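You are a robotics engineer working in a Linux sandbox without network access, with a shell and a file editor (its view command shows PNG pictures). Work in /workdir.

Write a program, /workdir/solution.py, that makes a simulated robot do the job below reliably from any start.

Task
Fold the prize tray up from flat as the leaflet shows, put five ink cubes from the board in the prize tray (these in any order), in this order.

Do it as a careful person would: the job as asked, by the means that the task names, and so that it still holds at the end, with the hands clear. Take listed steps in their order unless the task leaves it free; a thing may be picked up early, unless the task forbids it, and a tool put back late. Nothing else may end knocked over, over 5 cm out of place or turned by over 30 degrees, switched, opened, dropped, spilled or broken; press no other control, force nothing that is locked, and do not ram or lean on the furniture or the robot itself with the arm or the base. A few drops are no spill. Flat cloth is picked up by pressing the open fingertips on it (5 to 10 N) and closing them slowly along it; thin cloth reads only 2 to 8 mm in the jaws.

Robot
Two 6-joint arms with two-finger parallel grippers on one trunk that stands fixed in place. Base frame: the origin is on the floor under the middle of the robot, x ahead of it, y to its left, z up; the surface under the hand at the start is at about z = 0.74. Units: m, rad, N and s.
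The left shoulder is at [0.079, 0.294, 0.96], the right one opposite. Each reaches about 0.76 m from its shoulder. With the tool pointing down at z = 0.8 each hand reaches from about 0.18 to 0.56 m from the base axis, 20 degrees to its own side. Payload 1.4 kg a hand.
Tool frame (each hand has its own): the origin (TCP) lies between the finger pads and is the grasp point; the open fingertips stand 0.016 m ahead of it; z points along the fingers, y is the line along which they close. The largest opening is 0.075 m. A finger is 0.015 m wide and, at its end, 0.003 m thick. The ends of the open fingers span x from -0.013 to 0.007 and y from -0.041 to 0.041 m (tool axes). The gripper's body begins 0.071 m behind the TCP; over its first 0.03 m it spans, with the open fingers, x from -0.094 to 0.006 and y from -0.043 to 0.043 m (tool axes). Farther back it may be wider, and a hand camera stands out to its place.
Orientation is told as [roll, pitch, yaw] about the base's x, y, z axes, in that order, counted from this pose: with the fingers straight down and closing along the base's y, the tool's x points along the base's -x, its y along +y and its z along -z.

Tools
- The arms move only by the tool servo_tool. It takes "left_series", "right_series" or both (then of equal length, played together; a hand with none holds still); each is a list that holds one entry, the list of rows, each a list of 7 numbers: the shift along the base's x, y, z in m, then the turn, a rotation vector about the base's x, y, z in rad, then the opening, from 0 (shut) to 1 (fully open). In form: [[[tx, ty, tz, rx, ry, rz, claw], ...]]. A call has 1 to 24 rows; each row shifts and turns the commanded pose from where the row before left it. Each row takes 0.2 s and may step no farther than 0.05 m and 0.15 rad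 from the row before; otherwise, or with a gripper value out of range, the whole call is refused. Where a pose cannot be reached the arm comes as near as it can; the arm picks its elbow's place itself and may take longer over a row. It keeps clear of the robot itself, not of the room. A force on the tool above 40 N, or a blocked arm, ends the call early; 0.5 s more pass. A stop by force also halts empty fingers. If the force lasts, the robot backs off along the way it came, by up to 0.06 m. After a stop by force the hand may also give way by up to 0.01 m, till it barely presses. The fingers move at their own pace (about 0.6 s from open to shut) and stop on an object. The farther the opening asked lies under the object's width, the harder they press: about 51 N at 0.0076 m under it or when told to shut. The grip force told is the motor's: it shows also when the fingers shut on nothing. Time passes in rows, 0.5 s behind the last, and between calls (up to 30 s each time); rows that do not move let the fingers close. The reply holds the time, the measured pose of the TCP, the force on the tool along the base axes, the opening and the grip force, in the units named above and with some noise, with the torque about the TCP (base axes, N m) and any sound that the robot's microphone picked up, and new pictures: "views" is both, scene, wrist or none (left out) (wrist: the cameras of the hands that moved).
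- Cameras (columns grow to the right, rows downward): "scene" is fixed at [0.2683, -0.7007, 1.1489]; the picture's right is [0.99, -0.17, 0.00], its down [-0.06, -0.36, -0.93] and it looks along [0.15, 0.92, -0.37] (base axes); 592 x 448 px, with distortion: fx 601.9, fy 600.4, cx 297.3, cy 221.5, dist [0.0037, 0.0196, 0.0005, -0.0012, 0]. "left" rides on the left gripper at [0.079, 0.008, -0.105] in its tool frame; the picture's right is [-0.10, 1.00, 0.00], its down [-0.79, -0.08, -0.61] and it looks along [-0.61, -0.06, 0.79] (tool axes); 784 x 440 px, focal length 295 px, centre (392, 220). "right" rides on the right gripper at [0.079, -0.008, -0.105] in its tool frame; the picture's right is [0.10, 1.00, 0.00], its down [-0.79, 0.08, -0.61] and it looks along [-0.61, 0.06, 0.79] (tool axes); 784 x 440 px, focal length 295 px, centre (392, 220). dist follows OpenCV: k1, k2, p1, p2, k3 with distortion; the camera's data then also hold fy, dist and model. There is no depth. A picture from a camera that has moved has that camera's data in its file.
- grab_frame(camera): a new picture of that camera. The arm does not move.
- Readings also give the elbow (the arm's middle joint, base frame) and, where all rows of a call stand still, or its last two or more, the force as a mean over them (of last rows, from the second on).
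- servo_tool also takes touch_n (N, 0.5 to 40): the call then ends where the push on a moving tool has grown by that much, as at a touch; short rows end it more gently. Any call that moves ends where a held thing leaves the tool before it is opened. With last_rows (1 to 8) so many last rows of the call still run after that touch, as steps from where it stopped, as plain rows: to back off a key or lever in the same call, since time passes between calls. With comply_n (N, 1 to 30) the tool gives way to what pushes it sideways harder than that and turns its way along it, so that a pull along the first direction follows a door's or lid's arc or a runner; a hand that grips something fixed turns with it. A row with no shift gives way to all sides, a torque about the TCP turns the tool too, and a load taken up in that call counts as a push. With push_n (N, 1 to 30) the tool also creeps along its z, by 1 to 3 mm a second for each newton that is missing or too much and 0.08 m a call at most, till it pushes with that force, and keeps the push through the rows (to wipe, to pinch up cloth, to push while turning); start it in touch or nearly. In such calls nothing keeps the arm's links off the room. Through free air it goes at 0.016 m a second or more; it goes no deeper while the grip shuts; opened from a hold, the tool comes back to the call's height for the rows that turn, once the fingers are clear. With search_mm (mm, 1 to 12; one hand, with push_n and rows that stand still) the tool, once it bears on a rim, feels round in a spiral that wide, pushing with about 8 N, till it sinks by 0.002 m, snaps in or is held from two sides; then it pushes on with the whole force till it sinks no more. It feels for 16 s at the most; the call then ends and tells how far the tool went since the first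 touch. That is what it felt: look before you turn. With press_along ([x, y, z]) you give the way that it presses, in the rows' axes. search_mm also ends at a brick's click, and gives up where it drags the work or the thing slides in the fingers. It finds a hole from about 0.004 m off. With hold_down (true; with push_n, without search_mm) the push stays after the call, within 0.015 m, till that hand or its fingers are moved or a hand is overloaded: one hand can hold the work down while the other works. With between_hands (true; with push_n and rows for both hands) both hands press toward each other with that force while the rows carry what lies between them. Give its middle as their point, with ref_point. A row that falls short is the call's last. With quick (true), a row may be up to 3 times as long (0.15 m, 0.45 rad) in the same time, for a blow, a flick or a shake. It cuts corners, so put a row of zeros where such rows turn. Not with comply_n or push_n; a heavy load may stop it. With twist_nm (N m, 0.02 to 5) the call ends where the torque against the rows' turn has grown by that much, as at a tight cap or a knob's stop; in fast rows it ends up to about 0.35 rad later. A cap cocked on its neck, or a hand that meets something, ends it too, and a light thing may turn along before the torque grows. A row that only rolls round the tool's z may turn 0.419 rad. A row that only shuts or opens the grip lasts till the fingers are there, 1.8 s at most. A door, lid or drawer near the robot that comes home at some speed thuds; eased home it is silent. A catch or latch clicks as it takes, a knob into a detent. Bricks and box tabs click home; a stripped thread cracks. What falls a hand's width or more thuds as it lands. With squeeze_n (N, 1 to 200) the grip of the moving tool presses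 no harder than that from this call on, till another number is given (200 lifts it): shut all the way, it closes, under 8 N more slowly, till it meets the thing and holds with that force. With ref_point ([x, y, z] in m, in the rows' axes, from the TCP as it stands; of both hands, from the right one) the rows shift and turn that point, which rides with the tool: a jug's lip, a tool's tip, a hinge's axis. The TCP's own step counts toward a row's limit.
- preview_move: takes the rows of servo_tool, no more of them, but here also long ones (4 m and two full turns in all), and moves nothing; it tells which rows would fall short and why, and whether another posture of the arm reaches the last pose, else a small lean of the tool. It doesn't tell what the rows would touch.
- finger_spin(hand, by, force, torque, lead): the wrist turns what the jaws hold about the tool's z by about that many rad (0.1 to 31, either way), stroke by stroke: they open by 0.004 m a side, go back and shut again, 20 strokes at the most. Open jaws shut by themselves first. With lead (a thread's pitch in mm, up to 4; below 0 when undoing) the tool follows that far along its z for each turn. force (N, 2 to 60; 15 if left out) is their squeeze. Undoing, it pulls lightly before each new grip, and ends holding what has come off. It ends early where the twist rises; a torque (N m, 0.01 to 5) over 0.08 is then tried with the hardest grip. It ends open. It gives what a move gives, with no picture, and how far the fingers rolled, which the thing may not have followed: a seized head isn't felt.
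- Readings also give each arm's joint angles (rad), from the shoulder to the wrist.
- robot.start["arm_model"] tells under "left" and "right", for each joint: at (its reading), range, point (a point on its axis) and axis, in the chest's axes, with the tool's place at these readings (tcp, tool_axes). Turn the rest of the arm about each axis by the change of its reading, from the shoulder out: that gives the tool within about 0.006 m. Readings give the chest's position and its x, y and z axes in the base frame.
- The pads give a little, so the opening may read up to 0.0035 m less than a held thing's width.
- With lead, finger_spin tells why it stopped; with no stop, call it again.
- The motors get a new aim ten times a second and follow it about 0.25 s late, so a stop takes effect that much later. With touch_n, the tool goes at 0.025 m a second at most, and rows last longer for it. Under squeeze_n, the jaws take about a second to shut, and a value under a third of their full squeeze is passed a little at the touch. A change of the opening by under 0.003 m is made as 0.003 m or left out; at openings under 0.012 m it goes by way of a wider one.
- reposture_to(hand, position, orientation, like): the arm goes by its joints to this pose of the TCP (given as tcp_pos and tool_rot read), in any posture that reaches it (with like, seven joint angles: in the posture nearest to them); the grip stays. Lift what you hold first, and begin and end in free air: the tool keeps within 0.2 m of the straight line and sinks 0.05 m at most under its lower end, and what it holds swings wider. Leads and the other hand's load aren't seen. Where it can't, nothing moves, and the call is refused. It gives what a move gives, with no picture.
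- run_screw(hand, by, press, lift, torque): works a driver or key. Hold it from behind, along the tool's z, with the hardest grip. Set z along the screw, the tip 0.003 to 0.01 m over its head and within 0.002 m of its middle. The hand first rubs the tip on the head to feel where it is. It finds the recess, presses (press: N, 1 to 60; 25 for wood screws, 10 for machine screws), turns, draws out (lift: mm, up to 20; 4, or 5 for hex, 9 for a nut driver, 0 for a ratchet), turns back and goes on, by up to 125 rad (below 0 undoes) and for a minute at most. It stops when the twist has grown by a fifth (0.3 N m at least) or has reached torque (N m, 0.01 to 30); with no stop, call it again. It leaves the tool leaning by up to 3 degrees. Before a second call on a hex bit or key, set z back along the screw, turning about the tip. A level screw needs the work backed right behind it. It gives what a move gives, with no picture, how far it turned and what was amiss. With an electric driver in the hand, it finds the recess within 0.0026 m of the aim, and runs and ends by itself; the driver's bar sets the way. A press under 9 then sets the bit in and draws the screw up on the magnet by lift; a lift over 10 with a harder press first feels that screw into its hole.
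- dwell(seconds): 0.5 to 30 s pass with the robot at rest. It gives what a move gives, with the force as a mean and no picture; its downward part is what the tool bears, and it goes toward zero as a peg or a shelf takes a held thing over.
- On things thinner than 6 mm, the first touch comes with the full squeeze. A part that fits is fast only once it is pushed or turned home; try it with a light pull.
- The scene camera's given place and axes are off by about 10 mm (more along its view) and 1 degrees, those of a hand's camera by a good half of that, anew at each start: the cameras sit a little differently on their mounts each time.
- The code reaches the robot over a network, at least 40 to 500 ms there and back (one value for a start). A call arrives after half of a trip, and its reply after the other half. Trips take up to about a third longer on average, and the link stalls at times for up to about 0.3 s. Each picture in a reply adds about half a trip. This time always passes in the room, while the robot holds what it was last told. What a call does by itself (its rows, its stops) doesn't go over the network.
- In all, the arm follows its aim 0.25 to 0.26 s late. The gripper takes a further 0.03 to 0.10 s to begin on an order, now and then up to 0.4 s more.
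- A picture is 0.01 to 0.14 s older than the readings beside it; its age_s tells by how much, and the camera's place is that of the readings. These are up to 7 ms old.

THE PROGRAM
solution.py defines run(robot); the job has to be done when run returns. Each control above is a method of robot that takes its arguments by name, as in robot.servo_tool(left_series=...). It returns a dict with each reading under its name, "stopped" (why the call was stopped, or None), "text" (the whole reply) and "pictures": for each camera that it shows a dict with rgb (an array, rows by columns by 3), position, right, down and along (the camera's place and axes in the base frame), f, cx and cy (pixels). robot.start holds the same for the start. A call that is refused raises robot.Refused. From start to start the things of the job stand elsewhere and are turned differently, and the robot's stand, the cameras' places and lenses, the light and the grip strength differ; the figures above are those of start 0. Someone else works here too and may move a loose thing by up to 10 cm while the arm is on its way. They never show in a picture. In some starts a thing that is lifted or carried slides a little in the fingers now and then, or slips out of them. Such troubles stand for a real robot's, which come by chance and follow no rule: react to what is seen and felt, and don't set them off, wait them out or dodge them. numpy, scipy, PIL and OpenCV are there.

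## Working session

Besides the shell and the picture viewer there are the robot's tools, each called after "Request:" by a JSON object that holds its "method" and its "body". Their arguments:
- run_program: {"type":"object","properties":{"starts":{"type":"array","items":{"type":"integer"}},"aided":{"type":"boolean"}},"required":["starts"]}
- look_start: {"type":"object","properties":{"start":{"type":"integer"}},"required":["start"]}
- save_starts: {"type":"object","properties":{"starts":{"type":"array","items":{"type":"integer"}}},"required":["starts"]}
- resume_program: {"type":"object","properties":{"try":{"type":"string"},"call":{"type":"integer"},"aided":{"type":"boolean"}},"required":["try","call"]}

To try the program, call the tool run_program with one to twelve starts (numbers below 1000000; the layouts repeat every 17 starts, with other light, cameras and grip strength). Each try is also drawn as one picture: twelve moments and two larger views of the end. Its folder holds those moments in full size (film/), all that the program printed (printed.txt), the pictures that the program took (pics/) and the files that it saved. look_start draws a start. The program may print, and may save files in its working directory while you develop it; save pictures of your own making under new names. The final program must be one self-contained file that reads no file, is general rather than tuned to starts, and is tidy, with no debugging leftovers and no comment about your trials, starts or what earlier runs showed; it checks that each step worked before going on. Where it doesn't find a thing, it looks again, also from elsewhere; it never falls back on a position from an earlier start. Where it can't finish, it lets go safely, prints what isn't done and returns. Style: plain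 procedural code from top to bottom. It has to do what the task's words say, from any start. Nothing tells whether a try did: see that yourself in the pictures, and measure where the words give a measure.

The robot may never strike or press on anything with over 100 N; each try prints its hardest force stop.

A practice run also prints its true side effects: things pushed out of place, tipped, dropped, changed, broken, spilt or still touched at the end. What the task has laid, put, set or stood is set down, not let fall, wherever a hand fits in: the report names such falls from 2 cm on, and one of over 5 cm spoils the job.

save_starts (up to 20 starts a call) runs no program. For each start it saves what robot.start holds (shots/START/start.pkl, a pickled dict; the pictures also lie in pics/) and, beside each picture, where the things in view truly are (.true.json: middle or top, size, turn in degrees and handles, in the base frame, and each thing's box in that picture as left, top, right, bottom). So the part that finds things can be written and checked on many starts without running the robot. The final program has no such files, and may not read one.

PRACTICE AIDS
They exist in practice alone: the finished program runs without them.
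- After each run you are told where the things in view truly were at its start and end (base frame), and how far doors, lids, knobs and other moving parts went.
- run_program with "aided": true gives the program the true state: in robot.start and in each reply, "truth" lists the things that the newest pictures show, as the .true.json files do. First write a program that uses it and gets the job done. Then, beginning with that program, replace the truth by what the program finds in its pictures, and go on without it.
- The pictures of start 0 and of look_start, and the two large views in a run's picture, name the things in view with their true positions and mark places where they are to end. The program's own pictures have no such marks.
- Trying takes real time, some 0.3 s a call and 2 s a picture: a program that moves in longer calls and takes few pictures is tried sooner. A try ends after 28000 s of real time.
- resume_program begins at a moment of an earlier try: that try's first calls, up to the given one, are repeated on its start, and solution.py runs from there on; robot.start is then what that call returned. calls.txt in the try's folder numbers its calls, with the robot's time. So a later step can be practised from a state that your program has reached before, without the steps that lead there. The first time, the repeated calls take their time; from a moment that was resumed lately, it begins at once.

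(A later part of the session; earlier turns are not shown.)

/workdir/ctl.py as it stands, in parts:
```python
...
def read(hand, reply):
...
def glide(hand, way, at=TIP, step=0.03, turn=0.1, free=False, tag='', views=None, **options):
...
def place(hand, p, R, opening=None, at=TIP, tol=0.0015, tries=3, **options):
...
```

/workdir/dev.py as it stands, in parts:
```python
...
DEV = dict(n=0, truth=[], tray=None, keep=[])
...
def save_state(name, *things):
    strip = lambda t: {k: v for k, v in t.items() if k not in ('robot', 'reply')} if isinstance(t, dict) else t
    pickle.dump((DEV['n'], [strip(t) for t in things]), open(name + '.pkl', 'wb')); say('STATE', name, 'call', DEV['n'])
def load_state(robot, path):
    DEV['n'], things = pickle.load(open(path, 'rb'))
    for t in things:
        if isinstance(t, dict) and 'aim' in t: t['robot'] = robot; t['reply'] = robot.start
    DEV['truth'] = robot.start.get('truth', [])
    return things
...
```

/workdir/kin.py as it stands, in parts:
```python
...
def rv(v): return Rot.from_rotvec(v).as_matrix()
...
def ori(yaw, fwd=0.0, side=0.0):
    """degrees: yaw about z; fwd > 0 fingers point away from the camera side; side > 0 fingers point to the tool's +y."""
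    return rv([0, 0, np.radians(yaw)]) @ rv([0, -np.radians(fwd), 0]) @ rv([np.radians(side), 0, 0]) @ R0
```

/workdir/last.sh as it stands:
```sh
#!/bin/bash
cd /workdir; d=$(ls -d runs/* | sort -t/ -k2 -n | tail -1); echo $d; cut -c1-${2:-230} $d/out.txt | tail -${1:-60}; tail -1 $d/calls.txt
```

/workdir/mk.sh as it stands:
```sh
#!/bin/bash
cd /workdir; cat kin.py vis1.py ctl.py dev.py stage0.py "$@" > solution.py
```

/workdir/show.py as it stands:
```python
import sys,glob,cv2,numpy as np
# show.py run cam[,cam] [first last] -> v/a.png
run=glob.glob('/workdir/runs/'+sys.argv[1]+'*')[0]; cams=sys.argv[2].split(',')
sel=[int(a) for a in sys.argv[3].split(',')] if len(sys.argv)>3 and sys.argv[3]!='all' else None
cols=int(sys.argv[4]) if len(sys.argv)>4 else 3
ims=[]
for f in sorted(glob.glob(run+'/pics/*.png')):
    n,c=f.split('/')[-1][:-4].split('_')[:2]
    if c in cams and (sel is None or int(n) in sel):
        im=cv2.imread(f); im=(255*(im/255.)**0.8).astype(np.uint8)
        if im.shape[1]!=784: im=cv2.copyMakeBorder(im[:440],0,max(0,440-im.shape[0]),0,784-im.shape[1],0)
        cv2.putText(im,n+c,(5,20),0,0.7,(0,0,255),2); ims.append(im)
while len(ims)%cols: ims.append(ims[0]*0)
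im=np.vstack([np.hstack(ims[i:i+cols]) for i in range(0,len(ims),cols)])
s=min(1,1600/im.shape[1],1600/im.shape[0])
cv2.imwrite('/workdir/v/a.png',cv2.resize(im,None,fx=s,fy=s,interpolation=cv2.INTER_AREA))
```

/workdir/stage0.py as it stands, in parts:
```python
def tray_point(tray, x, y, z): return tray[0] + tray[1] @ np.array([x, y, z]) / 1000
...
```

View /workdir/v/a.png

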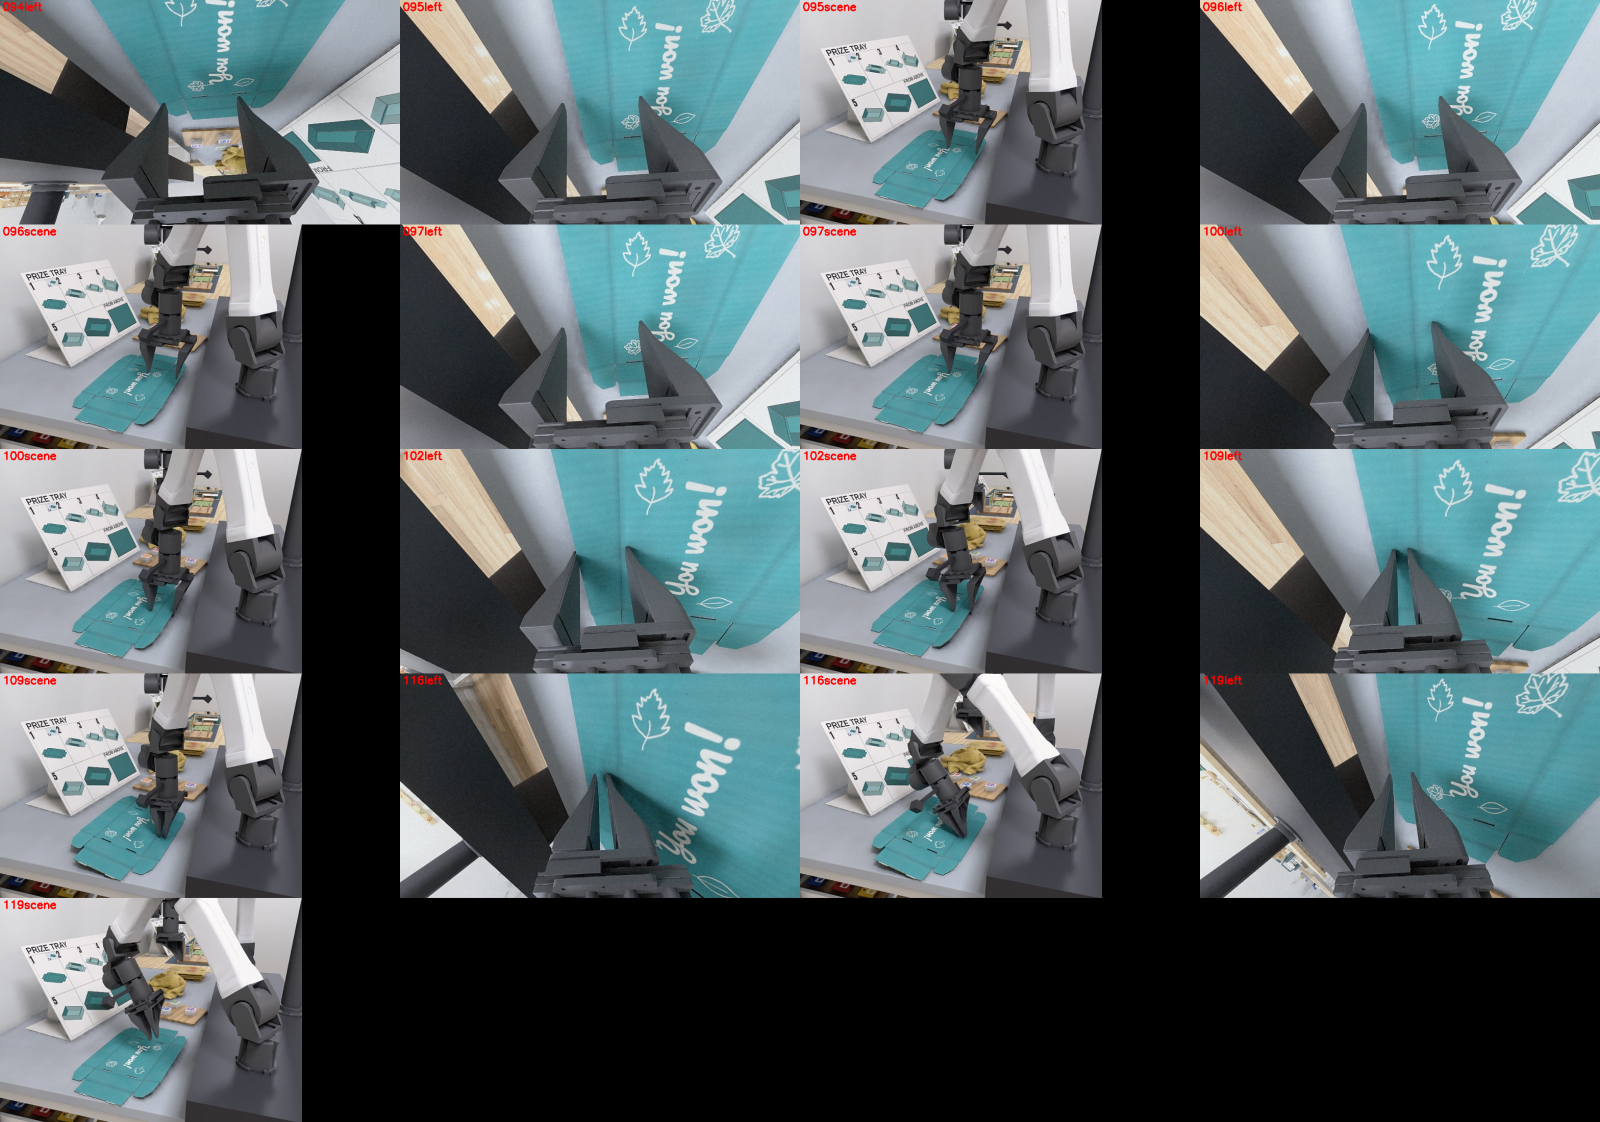

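```bash
cd /workdir; cat vis1.py; ./last.sh 40; ls runs/011_start3; cat shots/3/*.true.json 2>/dev/null | head -c 100; ls shots/3
```

```text
import numpy as np, cv2
from scipy.ndimage import map_coordinates
MOUNT = {'left': (np.array([0.079, 0.008, -0.105]), np.array([[-0.0976, 0.9952, 0], [-0.7871, -0.0772, -0.612], [-0.609, -0.0597, 0.7909]]).T),
         'right': (np.array([0.079, -0.008, -0.105]), np.array([[0.0976, 0.9952, 0], [-0.7871, 0.0772, -0.612], [-0.609, 0.0597, 0.7909]]).T)}
def project(pic, Pc):
    z = np.maximum(Pc[..., 2:], 1e-3)
    return Pc[..., :2] / z * pic['f'] + [pic['cx'] - 0.5, pic['cy'] - 0.5]
def sample(img, uv):
    return cv2.remap(img, uv[..., 0].astype(np.float32), uv[..., 1].astype(np.float32), cv2.INTER_LINEAR, borderMode=cv2.BORDER_REPLICATE)
def along(poly, step, trim=0.0):
    """points, tangents along an open polyline"""
    P = []; T = []
    for a, b in zip(poly[:-1], poly[1:]):
        L = np.linalg.norm(b - a); n = max(1, int((L - 2 * trim) / step))
        for i in range(n):
            P.append(a + (b - a) / L * (trim + (i + 0.5) / n * (L - 2 * trim))); T.append((b - a) / L)
    return np.array(P), np.array(T)
def find_edges(feat, uv, nrm, reach):
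    """offset along nrm of the strongest rise of feat, and its strength"""
    s = np.arange(-reach - 2, reach + 2.01, 0.5)
    prof = sample(feat, uv[:, None] + s[None, :, None] * nrm[:, None])
    g = prof[:, 4:] - prof[:, :-4]; s = s[2:-2]
    k = np.argmax(g[:, 1:-1] * (1 - 0.3 * (s[1:-1] / (reach + 1)) ** 2), 1) + 1; i = np.arange(len(k))
    a, b, c = g[i, k - 1], g[i, k], g[i, k + 1]
    d = np.clip(0.5 * (a - c) / np.minimum(a - 2 * b + c, -1e-6), -1, 1)
    return s[k] + 0.5 * d, b
def solve(resid, x, sigma, x0, scale=1.0, iters=3):
    for it in range(iters):
        r = resid(x); Jm = np.stack([(resid(x + np.eye(len(x))[i] * sigma[i] * 1e-3) - r) / 1e-3 for i in range(len(x))], 1)
        w = 1 / (1 + (r / scale) ** 2)
        H = Jm.T @ (Jm * w[:, None]) + np.eye(len(x))
        x = x - sigma * np.linalg.solve(H, Jm.T @ (w * r) + (x - x0) / sigma)
    return x, resid(x), H
FINGER = np.array([[-45, 0, -39.5], [-7.35, 0, 16], [6, 0, 16], [6, 2.5, 16], [6, 7.07, -10.6], [8.7, 18.3, -45]]) / 1000
def calibrate_mount(h, pic, width):
    P = []; T = []
    for s in (-1, 1):
        po = (FINGER + [0, width / 2, 0]) * [1, s, 1]
        for a, b, n in zip(po[:-1], po[1:], (12, 3, 2, 6, 12)):
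            for i in range(n):
                k = (i + 0.5) / n
                P.append(a + (b - a) * (0.2 + 0.6 * k if n < 7 else 0.05 + 0.9 * k)); T.append((b - a) * s / np.linalg.norm(b - a))
    P = np.array(P); T = np.array(T)
    f = np.log(cv2.GaussianBlur(pic['rgb'].max(2).astype(np.float32), (0, 0), 0.7) + 15)
    see = lambda x, Q: project(pic, (Q - MOUNT[h][0] - x[:3]) @ (rv(x[3:]) @ MOUNT[h][1]))
    x = np.zeros(6); sig = np.array([.0045] * 3 + [.006] * 3)
    for reach in (28, 15, 8, 5, 3, 2, 2):
        uv = see(x, P); t = see(x, P + T * 1e-4) - uv; t /= np.linalg.norm(t, axis=1)[:, None]
        n = np.c_[t[:, 1], -t[:, 0]]
        d, st = find_edges(f, uv, n, reach); ok = st > 0.2; tg = uv + d[:, None] * n
        x, r, H = solve(lambda x: ((see(x, P) - tg) * n).sum(1)[ok] / 0.5, x, sig, np.zeros(6), scale=max(1, reach / 2))
    return MOUNT[h][0] + x[:3], rv(x[3:]) @ MOUNT[h][1], np.sum(np.abs(r) < 1.5) / len(P)
def tealness(pic):
    im = cv2.GaussianBlur(pic['rgb'].astype(np.float32), (0, 0), 0.7)
    return (np.minimum(im[..., 1], im[..., 2] * 1.1) - im[..., 0]) / (im[..., 1] + im[..., 0] + 20), im.max(2)
QUARTER = np.array([[0, 187.5], [58, 187.5], [61, 140], [64.5, 140], [65.3, 149], [69, 153.3], [90, 153.3], [103.3, 128], [105.7, 94.5], [107.2, 94.5], [107.2, 0]]) / 1000
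OUTLINE = np.vstack([QUARTER[1:-1], QUARTER[-2:0:-1] * [1, -1], QUARTER[1:-1] * [-1, -1], QUARTER[-2:0:-1] * [-1, 1]])
def flat_fit(pic, c, Rc, reaches=(14, 8, 5, 3, 2, 2)):
    """camera place c and axes Rc in the tray frame, refined on the flat blank's outline"""
    te, br = tealness(pic)
    po = np.c_[np.vstack([OUTLINE, OUTLINE[:1]]), np.full(len(OUTLINE) + 1, 0.0015)]
    P, T = along(po, 0.004, 0.001); N = np.c_[-T[:, 1], T[:, 0], 0 * T[:, 0]]
    see = lambda x, Q: project(pic, (Q - c - x[:3]) @ (rv(x[3:]) @ Rc))
    x = np.zeros(6); sig = np.array([.03] * 3 + [.1] * 3)
    for reach in reaches:
        uv = see(x, P); t = see(x, P + T * 1e-4) - uv; t /= np.linalg.norm(t, axis=1)[:, None] + 1e-12
        n = np.c_[t[:, 1], -t[:, 0]]; n *= np.sign(((see(x, P + N * 1e-4) - uv) * n).sum(1))[:, None]
        d, st = find_edges(-te, uv, n, reach); tg = uv + d[:, None] * n
        o = tg + 3 * n; i = tg - 3 * n
        ok = (st > 0.07) & (sample(te, i[None])[0] > 0.15) & (sample(te, o[None])[0] < 0.13) & (sample(br, o[None])[0] > 0.8 * sample(br, i[None])[0])
        ok &= (uv > 4).all(1) & (uv < [779, 435]).all(1)
        x, r, H = solve(lambda x: ((see(x, P) - tg) * n).sum(1)[ok] / 0.5, x, sig, np.zeros(6), scale=max(1, reach / 2))
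    return c + x[:3], rv(x[3:]) @ Rc, int(np.sum(np.abs(r) < 2)), np.median(np.abs(r)) * 0.5, np.linalg.inv(H) * np.outer(sig, sig)
def flat_search(pic, c, Rc, x0=0.1, x1=0.7, y0=-0.25, y1=0.6, yaws=range(-90, 90, 4)):
    """blank's (x, y, yaw) in the frame of c, Rc with the table at z = 0"""
    te, br = tealness(pic); res = 0.004
    X, Y = np.meshgrid(np.arange(x0 - 0.2, x1 + 0.2, res), np.arange(y0 - 0.2, y1 + 0.2, res), indexing='ij')
    Pc = (np.stack([X, Y, 0 * X], -1) - c) @ Rc; uv = project(pic, Pc)
    ok = (Pc[..., 2] > 0.02) & (uv > 0).all(-1) & (uv < [783, 439]).all(-1)
    t = sample(te, uv); b = sample(br, uv)
    m = np.where(t > 0.17, 1.0, np.where(b > 80, -1.0, 0.0)).astype(np.float32) * ok
    best = (-1e9,)
    for yaw in yaws:
        Q = OUTLINE @ rv([0, 0, np.radians(yaw)])[:2, :2].T / res + 52
        k = np.zeros((105, 105), np.uint8); cv2.fillPoly(k, [(Q[:, ::-1] * 16).round().astype(np.int32)], 1, shift=4)
        k = 2.0 * k - cv2.dilate(k, np.ones((9, 9), np.uint8))
        s = cv2.matchTemplate(m, k.astype(np.float32), cv2.TM_CCORR)
        i, j = np.unravel_index(np.argmax(s), s.shape)
        if s[i, j] > best[0]: best = (s[i, j], X[i + 52, 0], Y[0, j + 52], yaw)
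    return best
def cam_axes(pic): return np.array([pic['right'], pic['down'], pic['along']], float).T
def ortho(R):
    U, _, V = np.linalg.svd(R); return U @ V
runs/011_start3
76 press l at -40.7,1.4,1.7 e -2.7,1.4,-0.3 r0.8 F -1.8,0.7,13.4 w72.9  | [337, 156, 741] 84.0 t0 bw:12 
77 close l at -74.0,0.8,18.0 e -2.0,0.8,-0.0 r0.8 F -3.6,0.2,13.2 w59.1  | [338, 155, 741] 84.0 t0 bw:14 
78 w54 l at -72.5,0.5,21.1 e -3.3,0.5,0.3 r1.0 F -3.4,0.1,11.6 w54.3  | [339, 155, 741] 84.0 t0 bw:22 
79 w48 l at -71.0,0.3,23.1 e -4.9,0.3,0.5 r1.5 F -2.7,-0.9,9.6 w47.1  | [342, 154, 741] 84.0 t0 bw:24 
80 w42 l at -70.6,-0.1,23.5 e -6.5,-0.1,0.6 r2.1 F -4.1,-0.0,11.1 w41.1  | [344, 154, 741] 84.0 t0 bw:21 
81 w34 l at -72.5,0.3,22.2 e -10.2,0.3,0.4 r2.8 F -2.2,-1.4,9.6 w33.6  | [345, 154, 753] 83.0 t11 bw:11 
82    back l at -80.4,-0.7,24.7 e -10.9,-0.7,1.0 r2.5 F 2.1,-1.5,8.0 w48.6  | [345, 154, 753] 83.0 t11 bw:11 
83 w24 l at -72.9,0.3,20.3 e -11.9,0.3,0.4 r3.1 F 2.8,-2.1,8.7 w23.1  | [343, 154, 752] 83.0 t10 bw:10 
84    back l at -80.6,0.2,22.1 e -12.2,0.2,1.0 r3.2 F -1.0,-0.4,9.3 w38.7  | [343, 154, 752] 83.0 t10 bw:10 
85 w12 l at -73.8,0.3,18.3 e -13.8,0.3,0.3 r3.5 F 0.8,-2.2,10.1 w12.0  | [340, 154, 752] 83.0 t10 bw:10 
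86    back l at -81.2,0.3,18.6 e -13.7,0.3,0.7 r3.4 F 0.5,-2.0,10.0 w27.3  | [340, 154, 752] 83.0 t10 bw:10 
87 w7 l at -68.7,0.3,18.3 e -12.0,0.3,-0.1 r3.3 F -2.3,-0.8,10.0 w5.7  | [339, 154, 752] 83.0 t10 bw:10 
88    back l at -76.6,-0.2,20.0 e -12.5,-0.2,0.4 r3.3 F 1.8,-1.2,8.6 w21.9  | [339, 154, 752] 83.0 t10 bw:10 
89 w5 l at -66.7,0.2,17.7 e -13.8,0.2,-0.2 r3.6 F -3.7,0.0,7.5 w4.8  | [337, 154, 752] 83.0 t10 bw:10 
90    back l at -73.7,-0.6,20.3 e -13.8,-0.5,-0.1 r3.9 F 3.6,-1.5,5.8 w19.8  | [337, 154, 752] 83.0 t10 bw:10 
91 w4 l at -65.9,0.6,16.7 e -16.2,0.6,-0.2 r4.6 F -5.0,-0.0,9.0 w4.2  | [337, 154, 751] 83.0 t9 bw:9 
92    back l at -71.8,-0.7,20.4 e -15.5,-0.7,-0.2 r4.6 F 2.8,-1.3,4.9 w18.3  | [337, 154, 751] 83.0 t9 bw:9 
93 unload l at -80.9,-0.6,13.9 e -5.0,0.3,1.7 r1.3 F -0.6,1.5,0.2 w18.9  | [338, 154, 741] 83.0 t0 bw:10 
94 out l at -49.8,-0.2,64.4 e -0.1,0.3,-0.9 r0.3 F 1.8,-1.8,-1.9 w18.9  | [338, 154, 741] 83.0 t0 bw:10 
96 later l at -48.3,-0.2,65.0 e 1.4,0.3,-0.2 r0.2 F 0.5,0.2,-1.6 w18.9  | [338, 154, 741] 83.0 t0 bw:10 
STATE up call 96
96 189.7 s servo_tool
calls.txt
film
film.png
out.txt
pics
pics.pkl
printed.txt
solution.py
up.pkl
pics
start.pkl
```

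```bash
cd /workdir; cat > e2.py <<'E'
def exp(robot):
    L, R, tray = load_state(robot, '/workdir/runs/008_start3/up.pkl'); DEV['tray'] = tray
    c, T = tray
    c[1] -= 0.004
    W = lambda x, y, z: tray_point(tray, x, y, z)
    O = lambda s: T @ rv([0, -np.radians(s), 0]) @ ori(-90, 0, 0)
    pin = lambda w: np.array([0, w / 2, 0.016])
    w = 0.074; x = -36
    place(L, W(x, 0, 40), O(0), w, pin(w), views='both')
    place(L, W(x, 0, 10), O(0), w, pin(w))
    glide(L, [(W(x, 0, 2),), (None, None, None, [0, 0, -12])], pin(w), step=0.005, tag='press')
    def to(s, w, claw, tag, **k):
        R1 = O(-s); p1 = W(x, 0, 2) - R1 @ pin(w)
        L['opening'] = claw
        glide(L, [(p1, R1, claw), ()], np.zeros(3), turn=0.05, step=0.004, tag=tag, **k)
    for stage in range(3):
        to(0, L['width'] - 0.005, 0, 'close', squeeze_n=14)
        to(0, L['width'], 0, 'close2', squeeze_n=14)
        if L['width'] < 0.035: break
        for s in (6, 12, 18):
            to(s, L['width'] - 0.002, 0, 'roll%d' % s, views='both' if s == 18 else None)
        w = min(0.074, L['width'] + 0.012)
        to(18, w, w, 'open')
        to(0, w, w, 'back')
    save_state('up', L, R, tray)
E
./mk.sh e2.py
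```

```text
(no output)
```

Request:
{"method": "resume_program", "body": {"try": "008_start3", "call": 71, "aided": true}}

```text
start 3: the program ran to its end; ended at 167 s after 25 calls; force stops 0; side effects: prize tray is still touched; prize tray back is still touched; picture: runs/012_start3/film.png
truly, at the start (base frame, m): prize tray middle [0.371, 0.154, 0.741], turned 85.0 degrees; ink cube middle [0.402, -0.154, 0.76], turned 73.0 degrees; prize tray inside top [0.367, 0.154, 0.742], turned 85.0 degrees; ink cube middle [0.308, -0.213, 0.76], turned 74.0 degrees; ink cube middle [0.324, -0.137, 0.76], turned 80.0 degrees; ink cube middle [0.238, -0.158, 0.76], turned 82.0 degrees; ink cube middle [0.386, -0.23, 0.76], turned 81.0 degrees; prize tray left back ear middle [0.276, 0.041, 0.741], turned to 0.0 degrees (shut 90.0, open 0.0); board middle [0.316, -0.175, 0.745], turned 78.0 degrees; prize tray left outer wall middle [0.36, 0.036, 0.741], turned to 0.0 degrees (shut 90.0, open 0.0); prize tray left wall top middle [0.358, 0.012, 0.741], turned to 0.0 degrees (shut 90.0, open 0.0); prize tray left inner wall middle [0.356, -0.012, 0.741], turned to 0.0 degrees (shut 90.0, open 0.0); prize tray back wall middle [0.286, 0.162, 0.741], turned to 0.0 degrees (shut 90.0, open 0.0); leaf-stamped t-shirt middle [0.398, -0.406, 0.77], its own corners (two of the hem, then the upper outer ends) [[0.417, -0.358, 0.742], [0.412, -0.423, 0.741], [0.415, -0.49, 0.741], [0.359, -0.344, 0.741]], the middle of its top edge [0.387, -0.459, 0.767], 21% lying open; prize tray left front ear middle [0.443, 0.026, 0.741], turned to 0.0 degrees (shut 90.0, open 0.0); prize tray front wall middle [0.456, 0.146, 0.741], turned to 0.0 degrees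 (shut 90.0, open 0.0)
truly, at the end (base frame, m): prize tray middle [0.344, 0.155, 0.746], turned 84.0 degrees; ink cube middle [0.402, -0.154, 0.76], turned 73.0 degrees; prize tray inside top [0.34, 0.155, 0.746], turned 84.0 degrees; ink cube middle [0.308, -0.213, 0.76], turned 74.0 degrees; ink cube middle [0.324, -0.137, 0.76], turned 80.0 degrees; ink cube middle [0.238, -0.158, 0.76], turned 82.0 degrees; ink cube middle [0.386, -0.23, 0.76], turned 81.0 degrees; prize tray back wall middle [0.259, 0.164, 0.745], turned to 14.1 degrees (shut 90.0, open 0.0); prize tray right back ear middle [0.274, 0.284, 0.744], turned to 0.0 degrees (shut 90.0, open 0.0); prize tray left back ear middle [0.247, 0.044, 0.744], turned to 0.0 degrees (shut 90.0, open 0.0); prize tray right outer wall middle [0.357, 0.272, 0.746], turned to 0.2 degrees (shut 90.0, open 0.0); prize tray left outer wall middle [0.33, 0.037, 0.746], turned to 0.2 degrees (shut 90.0, open 0.0); prize tray right wall top middle [0.36, 0.296, 0.746], turned to -0.0 degrees (shut 90.0, open 0.0); prize tray left wall top middle [0.328, 0.013, 0.746], turned to -0.0 degrees (shut 90.0, open 0.0); prize tray front wall middle [0.428, 0.145, 0.752], turned to 0.0 degrees (shut 90.0, open 0.0); prize tray right inner wall middle [0.362, 0.32, 0.746], turned to -0.0 degrees (shut 90.0, open 0.0)
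truly, parts that move: prize tray left back ear turns from 90 (shut) to 0 (open) degrees: 0 at the start, 0 to 0 on the way, 0 at the end; prize tray left outer wall turns from 90 (shut) to 0 (open) degrees: 0 at the start, 0 to 0.3 on the way, 0.2 at the end; prize tray left wall top turns from 90 (shut) to 0 (open) degrees: 0 at the start, 0 to 0 on the way, -0 at the end; prize tray left inner wall turns from 90 (shut) to 0 (open) degrees: 0 at the start, 0 to 0 on the way, 0 at the end; prize tray back wall turns from 90 (shut) to 0 (open) degrees: 0 at the start, 0 to 38.5 on the way, 14.1 at the end; prize tray left front ear turns from 90 (shut) to 0 (open) degrees: 0 at the start, 0 to 0 on the way, 0 at the end; prize tray front wall turns from 90 (shut) to 0 (open) degrees: 0 at the start, 0 to 0.1 on the way, 0 at the end; prize tray right outer wall turns from 90 (shut) to 0 (open) degrees: 0.3 at the start, 0 to 0.3 on the way, 0.2 at the end
```

```bash
cd /workdir; ./last.sh 40
```

```text
runs/012_start3
75 press l at -37.1,0.3,1.6 e -1.1,0.3,-0.4 r0.7 F -0.8,-0.6,12.3 w72.9  | [337, 156, 741] 84.0 t0 bw:12 
76 close l at -73.3,-0.7,18.3 e -3.4,-0.7,0.3 r1.5 F -0.8,-0.7,8.6 w54.9  | [340, 155, 741] 84.0 t0 bw:16 
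77 close2 l at -74.9,-0.9,19.1 e -11.4,-0.9,1.1 r3.1 F -5.5,-1.5,17.4 w43.2  | [343, 154, 741] 84.0 t0 bw:19 
78 roll6 l at -72.7,-0.8,21.6 e -17.9,-0.8,1.5 r4.3 F -4.8,-2.1,12.9 w40.2  | [344, 154, 741] 84.0 t0 bw:26 
79 roll12 l at -69.5,-0.8,23.4 e -18.1,-0.8,1.7 r4.9 F -5.6,-0.1,10.7 w39.9  | [344, 154, 741] 84.0 t0 bw:33 
80 roll18 l at -66.9,-0.4,24.7 e -17.9,-0.4,1.6 r4.3 F -5.8,-0.4,9.9 w39.6  | [344, 154, 741] 84.0 t0 bw:38 
81 open l at -71.9,-0.7,26.7 e -16.4,-0.7,1.5 r4.4 F 1.4,-2.1,7.2 w51.0  | [344, 154, 741] 84.0 t0 bw:15 
82 back l at -79.7,-0.1,19.8 e -17.9,-0.1,1.9 r4.4 F -0.1,-3.4,12.0 w51.0  | [344, 154, 741] 84.0 t0 bw:14 
83 close l at -75.5,-0.2,19.5 e -16.5,-0.2,1.5 r4.2 F -5.7,-1.0,13.6 w40.8  | [343, 154, 741] 84.0 t0 bw:14 
84 close2 l at -75.1,-0.2,19.6 e -18.7,-0.2,1.6 r4.5 F -6.3,-1.6,15.5 w40.8  | [343, 154, 741] 84.0 t0 bw:14 
85 roll6 l at -73.0,-0.7,21.7 e -19.4,-0.7,1.7 r4.7 F -4.5,-1.0,12.5 w40.8  | [344, 154, 741] 84.0 t0 bw:20 
86 roll12 l at -70.4,-0.4,23.3 e -18.8,-0.4,1.6 r4.4 F -6.3,-1.4,10.7 w40.8  | [344, 154, 741] 84.0 t0 bw:26 
87 roll18 l at -67.5,-0.4,24.6 e -18.0,-0.4,1.3 r4.5 F -5.0,-0.7,9.8 w40.5  | [344, 154, 741] 84.0 t0 bw:33 
88 open l at -73.4,0.6,26.7 e -17.3,0.6,1.4 r4.4 F 1.8,-1.8,7.9 w52.2  | [344, 154, 741] 84.0 t0 bw:15 
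89 back l at -81.0,1.5,20.1 e -18.7,1.5,2.2 r4.6 F -0.6,-2.7,12.0 w52.2  | [344, 154, 746] 84.0 t4 bw:14 
90 close l at -75.9,1.9,19.4 e -16.3,1.9,1.4 r4.1 F -5.6,-1.8,13.8 w41.4  | [343, 154, 746] 84.0 t4 bw:14 
91 close2 l at -75.5,1.5,19.5 e -18.8,1.5,1.5 r4.5 F -5.9,-1.8,14.1 w41.1  | [343, 154, 745] 84.0 t4 bw:14 
92 roll6 l at -73.2,1.5,21.4 e -19.4,1.5,1.5 r4.5 F -4.8,-0.0,12.6 w41.1  | [344, 154, 741] 84.0 t0 bw:16 
93 roll12 l at -70.7,1.4,23.3 e -18.9,1.4,1.6 r4.4 F -3.6,-1.0,11.8 w41.1  | [344, 154, 741] 84.0 t0 bw:22 
94 roll18 l at -67.6,1.4,24.8 e -18.0,1.4,1.5 r4.4 F -4.6,-0.7,9.1 w40.8  | [344, 154, 741] 84.0 t0 bw:28 
95 open l at -73.1,1.2,26.9 e -16.9,1.2,1.5 r4.6 F 2.7,-2.2,5.1 w52.5  | [344, 154, 741] 84.0 t0 bw:15 
96 back l at -81.1,2.2,20.0 e -18.7,2.2,2.0 r4.6 F -0.2,-2.5,12.1 w52.5  | [344, 155, 746] 84.0 t4 bw:14 
STATE up call 96
96 167.1 s servo_tool
```

```bash
cd /workdir
cat > e3.py <<'E'
def exp(robot):
    L, R, tray = load_state(robot, '/workdir/runs/008_start3/up.pkl'); DEV['tray'] = tray
    c, T = tray
    c[1] -= 0.004
    W = lambda x, y, z: tray_point(tray, x, y, z)
    place(R, W(10, -75, 40), T @ ori(80, 25), 0.04)
    place(R, W(10, -75, 12), T @ ori(80, 25), 0.04)
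    glide(R, [(W(10, -75, 4),), (None, None, None, [0, 0, -14])], step=0.005, tag='hold')
    w = 0.074; at = np.array([-0.003, -w / 2, 0.016]); O = T @ ori(-90, 20, 15); y = 70
    place(L, W(-116, y, 40), O, w, at, views='both')
    place(L, W(-116, y, 5), O, w, at, tag='down')
    def tip(th, r, drop=0):
        return W(-63.3 - r * np.cos(np.radians(th)), y, r * np.sin(np.radians(th)) - drop)
    def push(ths, r, drop, tag, **k):
        glide(L, [(tip(t, r, drop),) for t in ths] + [()], at, step=0.006, tag=tag, **k)
    push([14], 38, 5, 'touch')
    push([25, 35], 38, 5, '35')
    push([45, 55], 36, 5, '55', views='both')
    for th in (60, 75, 90, 105, 120, 135, 150):
        push(range(50, th + 1, 5), 30, 0, 'to%d' % th, views='both' if th in (90, 135) else None)
        push(list(range(th, 14, -15)), 32, 0, '   release')
    robot.dwell(seconds=20); DEV['n'] += 1
    glide(L, [()], at, tag='later', views='both')
    save_state('up', L, R, tray)
E
./mk.sh e3.py
```

```text
(no output)
```

Request:
{"method": "resume_program", "body": {"try": "008_start3", "call": 71, "aided": true}}

```text
start 3: the program ran to its end; ended at 134 s after 4 calls; force stops 0; side effects: none; picture: runs/013_start3/film.png
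truly, at the start (base frame, m): prize tray middle [0.371, 0.154, 0.741], turned 85.0 degrees; ink cube middle [0.402, -0.154, 0.76], turned 73.0 degrees; prize tray inside top [0.367, 0.154, 0.742], turned 85.0 degrees; ink cube middle [0.308, -0.213, 0.76], turned 74.0 degrees; ink cube middle [0.324, -0.137, 0.76], turned 80.0 degrees; ink cube middle [0.238, -0.158, 0.76], turned 82.0 degrees; ink cube middle [0.386, -0.23, 0.76], turned 81.0 degrees; prize tray left back ear middle [0.276, 0.041, 0.741], turned to 0.0 degrees (shut 90.0, open 0.0); board middle [0.316, -0.175, 0.745], turned 78.0 degrees; prize tray left outer wall middle [0.36, 0.036, 0.741], turned to 0.0 degrees (shut 90.0, open 0.0); prize tray left wall top middle [0.358, 0.012, 0.741], turned to 0.0 degrees (shut 90.0, open 0.0); prize tray left inner wall middle [0.356, -0.012, 0.741], turned to 0.0 degrees (shut 90.0, open 0.0); prize tray back wall middle [0.286, 0.162, 0.741], turned to 0.0 degrees (shut 90.0, open 0.0); leaf-stamped t-shirt middle [0.398, -0.406, 0.77], its own corners (two of the hem, then the upper outer ends) [[0.417, -0.358, 0.742], [0.412, -0.423, 0.741], [0.415, -0.49, 0.741], [0.359, -0.344, 0.741]], the middle of its top edge [0.387, -0.459, 0.767], 21% lying open; prize tray left front ear middle [0.443, 0.026, 0.741], turned to 0.0 degrees (shut 90.0, open 0.0); prize tray front wall middle [0.456, 0.146, 0.741], turned to 0.0 degrees (shut 90.0, open 0.0)
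truly, at the end (base frame, m): prize tray middle [0.337, 0.156, 0.741], turned 84.0 degrees; prize tray inside top [0.333, 0.156, 0.742], turned 84.0 degrees; ink cube middle [0.308, -0.213, 0.76], turned 74.0 degrees; ink cube middle [0.324, -0.137, 0.76], turned 80.0 degrees; ink cube middle [0.238, -0.158, 0.76], turned 82.0 degrees; ink cube middle [0.386, -0.23, 0.76], turned 81.0 degrees; prize tray left outer wall middle [0.324, 0.038, 0.741], turned to 0.3 degrees (shut 90.0, open 0.0); prize tray left wall top middle [0.322, 0.014, 0.741], turned to 0.0 degrees (shut 90.0, open 0.0); prize tray back wall middle [0.253, 0.165, 0.746], turned to 11.9 degrees (shut 90.0, open 0.0); prize tray left front ear middle [0.408, 0.026, 0.741], turned to 0.1 degrees (shut 90.0, open 0.0); prize tray left inner wall middle [0.319, -0.009, 0.741], turned to 0.0 degrees (shut 90.0, open 0.0); prize tray left back ear middle [0.241, 0.044, 0.745], turned to 0.0 degrees (shut 90.0, open 0.0); prize tray right back ear middle [0.267, 0.285, 0.745], turned to 0.0 degrees (shut 90.0, open 0.0); prize tray right outer wall middle [0.35, 0.273, 0.741], turned to 0.3 degrees (shut 90.0, open 0.0); prize tray front wall middle [0.422, 0.146, 0.741], turned to 0.1 degrees (shut 90.0, open 0.0); prize tray right wall top middle [0.353, 0.297, 0.741], turned to -0.0 degrees (shut 90.0, open 0.0)
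truly, parts that move: prize tray left back ear turns from 90 (shut) to 0 (open) degrees: 0 at the start, 0 to 0 on the way, 0 at the end; prize tray left outer wall turns from 90 (shut) to 0 (open) degrees: 0 at the start, 0 to 0.3 on the way, 0.3 at the end; prize tray left wall top turns from 90 (shut) to 0 (open) degrees: 0 at the start, 0 to 0 on the way, 0 at the end; prize tray left inner wall turns from 90 (shut) to 0 (open) degrees: 0 at the start, 0 to 0 on the way, 0 at the end; prize tray back wall turns from 90 (shut) to 0 (open) degrees: 0 at the start, 0 to 11.9 on the way, 11.9 at the end; prize tray left front ear turns from 90 (shut) to 0 (open) degrees: 0 at the start, 0 to 0.1 on the way, 0.1 at the end; prize tray front wall turns from 90 (shut) to 0 (open) degrees: 0 at the start, 0 to 0.1 on the way, 0.1 at the end; prize tray right outer wall turns from 90 (shut) to 0 (open) degrees: 0.3 at the start, 0.3 to 0.3 on the way, 0.3 at the end
```

```bash
cd /workdir; ./last.sh 40
```

```text
runs/013_start3
75  r at 12.6,-80.2,36.1 e 2.6,-5.2,24.1 r1.1 F 4.6,-7.4,5.1 w39.9  right hand out of reach, approached as far as the arm can: row 1 (row 1: the arm would meet the other arm; short by 0.026 m and 0.017 rad) | [337, 156, 741] 84.0 
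ABORT fault [347, 407, 298, 291]
75 133.9 s servo_tool
```

```bash
cd /workdir; python3 - <<'E'
s=open('e3.py').read()
s=s.replace("    place(R, W(10, -75, 40)","    place(L, W(-80, 80, 50), T @ ori(-90, 20, 15), 0.074)\n    place(R, W(10, -75, 40)")
open('e3.py','w').write(s)
E
./mk.sh e3.py
```

```text
(no output)
```

Request:
{"method": "resume_program", "body": {"try": "008_start3", "call": 71, "aided": true}}

```text
start 3: the program ran to its end; ended at 223 s after 31 calls; force stops 0; side effects: prize tray is still touched; prize tray back is still touched; picture: runs/014_start3/film.png
truly, at the start (base frame, m): prize tray middle [0.371, 0.154, 0.741], turned 85.0 degrees; ink cube middle [0.402, -0.154, 0.76], turned 73.0 degrees; prize tray inside top [0.367, 0.154, 0.742], turned 85.0 degrees; ink cube middle [0.308, -0.213, 0.76], turned 74.0 degrees; ink cube middle [0.324, -0.137, 0.76], turned 80.0 degrees; ink cube middle [0.238, -0.158, 0.76], turned 82.0 degrees; ink cube middle [0.386, -0.23, 0.76], turned 81.0 degrees; prize tray left back ear middle [0.276, 0.041, 0.741], turned to 0.0 degrees (shut 90.0, open 0.0); board middle [0.316, -0.175, 0.745], turned 78.0 degrees; prize tray left outer wall middle [0.36, 0.036, 0.741], turned to 0.0 degrees (shut 90.0, open 0.0); prize tray left wall top middle [0.358, 0.012, 0.741], turned to 0.0 degrees (shut 90.0, open 0.0); prize tray left inner wall middle [0.356, -0.012, 0.741], turned to 0.0 degrees (shut 90.0, open 0.0); prize tray back wall middle [0.286, 0.162, 0.741], turned to 0.0 degrees (shut 90.0, open 0.0); leaf-stamped t-shirt middle [0.398, -0.406, 0.77], its own corners (two of the hem, then the upper outer ends) [[0.417, -0.358, 0.742], [0.412, -0.423, 0.741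], [0.415, -0.49, 0.741], [0.359, -0.344, 0.741]], the middle of its top edge [0.387, -0.459, 0.767], 21% lying open; prize tray left front ear middle [0.443, 0.026, 0.741], turned to 0.0 degrees (shut 90.0, open 0.0); prize tray front wall middle [0.456, 0.146, 0.741], turned to 0.0 degrees (shut 90.0, open 0.0)
truly, at the end (base frame, m): prize tray middle [0.338, 0.157, 0.741], turned 84.0 degrees; ink cube middle [0.402, -0.154, 0.76], turned 73.0 degrees; prize tray inside top [0.334, 0.157, 0.742], turned 84.0 degrees; ink cube middle [0.308, -0.213, 0.76], turned 74.0 degrees; ink cube middle [0.238, -0.158, 0.76], turned 82.0 degrees; ink cube middle [0.386, -0.23, 0.76], turned 81.0 degrees; prize tray left outer wall middle [0.325, 0.04, 0.741], turned to 0.2 degrees (shut 90.0, open 0.0); prize tray right back ear middle [0.269, 0.287, 0.742], turned to 0.0 degrees (shut 90.0, open 0.0); prize tray left wall top middle [0.323, 0.015, 0.741], turned to -0.0 degrees (shut 90.0, open 0.0); prize tray right outer wall middle [0.352, 0.274, 0.741], turned to 0.2 degrees (shut 90.0, open 0.0); prize tray left front ear middle [0.408, 0.027, 0.741], turned to 0.1 degrees (shut 90.0, open 0.0); prize tray left inner wall middle [0.32, -0.008, 0.741], turned to -0.0 degrees (shut 90.0, open 0.0); prize tray back wall middle [0.253, 0.166, 0.742], turned to 2.8 degrees (shut 90.0, open 0.0); prize tray right wall top middle [0.354, 0.298, 0.741], turned to -0.0 degrees (shut 90.0, open 0.0); prize tray left back ear middle [0.241, 0.046, 0.742], turned to 0.0 degrees (shut 90.0, open 0.0); prize tray right inner wall middle [0.357, 0.322, 0.741], turned to -0.0 degrees (shut 90.0, open 0.0)
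truly, parts that move: prize tray left back ear turns from 90 (shut) to 0 (open) degrees: 0 at the start, 0 to 0 on the way, 0 at the end; prize tray left outer wall turns from 90 (shut) to 0 (open) degrees: 0 at the start, 0 to 0.3 on the way, 0.2 at the end; prize tray left wall top turns from 90 (shut) to 0 (open) degrees: 0 at the start, 0 to 0 on the way, -0 at the end; prize tray left inner wall turns from 90 (shut) to 0 (open) degrees: 0 at the start, 0 to 0 on the way, -0 at the end; prize tray back wall turns from 90 (shut) to 0 (open) degrees: 0 at the start, 0 to 28.8 on the way, 2.8 at the end; prize tray left front ear turns from 90 (shut) to 0 (open) degrees: 0 at the start, 0 to 0.1 on the way, 0.1 at the end; prize tray front wall turns from 90 (shut) to 0 (open) degrees: 0 at the start, 0 to 0.1 on the way, 0.1 at the end; prize tray right outer wall turns from 90 (shut) to 0 (open) degrees: 0.3 at the start, 0.2 to 0.3 on the way, 0.2 at the end
```

```bash
cd /workdir; ./last.sh 40
```

```text
runs/014_start3
77 hold r at 8.5,-76.3,3.1 e -1.5,-1.4,-0.9 r0.5 F 0.6,-0.7,18.8 w39.9  | [337, 156, 741] 84.0 t0 bw:12 
80 down l at -118.0,70.4,5.7 e -2.0,0.4,0.7 r0.1 F -0.3,-0.6,3.0 w72.9  | [337, 156, 741] 84.0 t0 bw:12 
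81 down l at -118.1,70.1,4.6 e -2.1,0.1,-0.4 r0.6 F -5.5,-0.1,8.6 w72.9  | [337, 156, 741] 84.0 t0 bw:12 
82 down l at -118.0,70.4,4.5 e -2.0,0.4,-0.5 r0.4 F 2.1,-1.6,-0.1 w73.2  | [337, 156, 741] 84.0 t0 bw:12 
83 touch l at -116.7,70.5,4.4 e -16.5,0.5,0.2 r3.6 F -5.8,-1.8,11.5 w73.2  | [337, 156, 741] 84.0 t0 bw:12 
84 35 l at -102.7,70.8,14.2 e -8.3,0.8,-2.6 r1.9 F -2.3,-0.8,-3.1 w73.2  | [337, 156, 741] 84.0 t0 bw:21 
85 55 l at -99.8,70.4,20.3 e -15.8,0.4,-4.2 r3.2 F 0.8,-0.4,-2.8 w73.2  | [338, 156, 741] 84.0 t0 bw:29 
86 to60 l at -100.2,70.8,18.8 e -21.9,0.8,-7.2 r4.4 F -5.7,0.3,0.1 w73.2  | [338, 156, 741] 84.0 t0 bw:27 
87    release l at -104.8,69.5,5.3 e -10.6,-0.5,-3.0 r2.6 F -1.3,1.2,2.9 w73.2  | [338, 156, 741] 84.0 t0 bw:7 
88 to75 l at -66.4,70.4,28.4 e 4.7,0.4,-0.6 r0.9 F -2.9,-0.8,0.7 w72.9  | [338, 156, 741] 83.0 t0 bw:15 
89    release l at -88.5,70.0,9.5 e 5.7,0.0,1.3 r1.1 F -0.1,0.9,2.1 w72.9  | [338, 156, 741] 83.0 t0 bw:6 
90 to90 l at -58.1,69.9,29.3 e 5.2,-0.1,-0.7 r0.9 F -3.0,-1.0,1.0 w72.9  | [338, 156, 741] 83.0 t0 
91    release l at -90.3,70.3,9.2 e 3.9,0.3,0.9 r0.9 F 1.1,1.4,3.5 w72.9  | [338, 156, 741] 83.0 t0 bw:5 
92 to105 l at -49.7,69.9,29.5 e 5.9,-0.1,0.5 r0.9 F -2.9,-0.2,0.9 w72.9  | [338, 156, 741] 83.0 t0 
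93    release l at -89.7,69.7,8.8 e 4.6,-0.3,0.5 r1.0 F 0.9,1.3,3.9 w72.9  | [338, 156, 741] 83.0 t0 bw:5 
94 to120 l at -45.2,69.9,25.8 e 3.1,-0.1,-0.2 r0.8 F -3.5,-1.7,2.1 w72.9  | [338, 156, 741] 83.0 t0 
95    release l at -89.5,69.5,9.4 e 4.7,-0.5,1.1 r0.6 F 0.8,0.7,2.2 w72.9  | [338, 156, 741] 83.0 t0 bw:6 
96 to135 l at -38.7,70.1,20.4 e 3.4,0.1,-0.8 r0.6 F -1.9,-1.2,1.7 w72.9  | [338, 156, 741] 84.0 t0 
97    release l at -90.5,70.0,8.3 e 3.7,-0.0,-0.0 r0.8 F 0.7,0.6,3.7 w72.9  | [338, 157, 741] 84.0 t0 bw:4 
98 to150 l at -33.1,69.6,14.0 e 4.2,-0.4,-1.0 r1.0 F -3.9,-0.3,2.0 w72.9  | [338, 157, 741] 84.0 t0 
99 to150 l at -33.1,69.6,14.1 e 4.2,-0.4,-0.9 r1.0 F -2.4,0.1,1.3 w72.9  | [338, 157, 741] 84.0 t0 
100    release l at -89.5,69.5,8.0 e 4.7,-0.5,-0.3 r0.9 F -0.2,1.8,3.4 w72.9  | [338, 157, 741] 84.0 t0 bw:4 
102 later l at -89.6,69.5,7.6 e 4.6,-0.5,-0.7 r1.0 F -0.2,0.8,2.7 w72.9  | [338, 157, 741] 84.0 t0 bw:3 
STATE up call 102
102 222.5 s servo_tool
```

```bash
cd /workdir; python3 show.py 014 left,scene all 3; ls runs/014_start3/pics | tail -20
```

```text
103_left.json
103_left.png
103_scene.json
103_scene.png
109_left.json
109_left.png
109_scene.json
109_scene.png
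115_left.json
115_left.png
115_scene.json
115_scene.png
122_left.json
122_left.png
122_scene.json
122_scene.png
130_left.json
130_left.png
130_scene.json
130_scene.png
```

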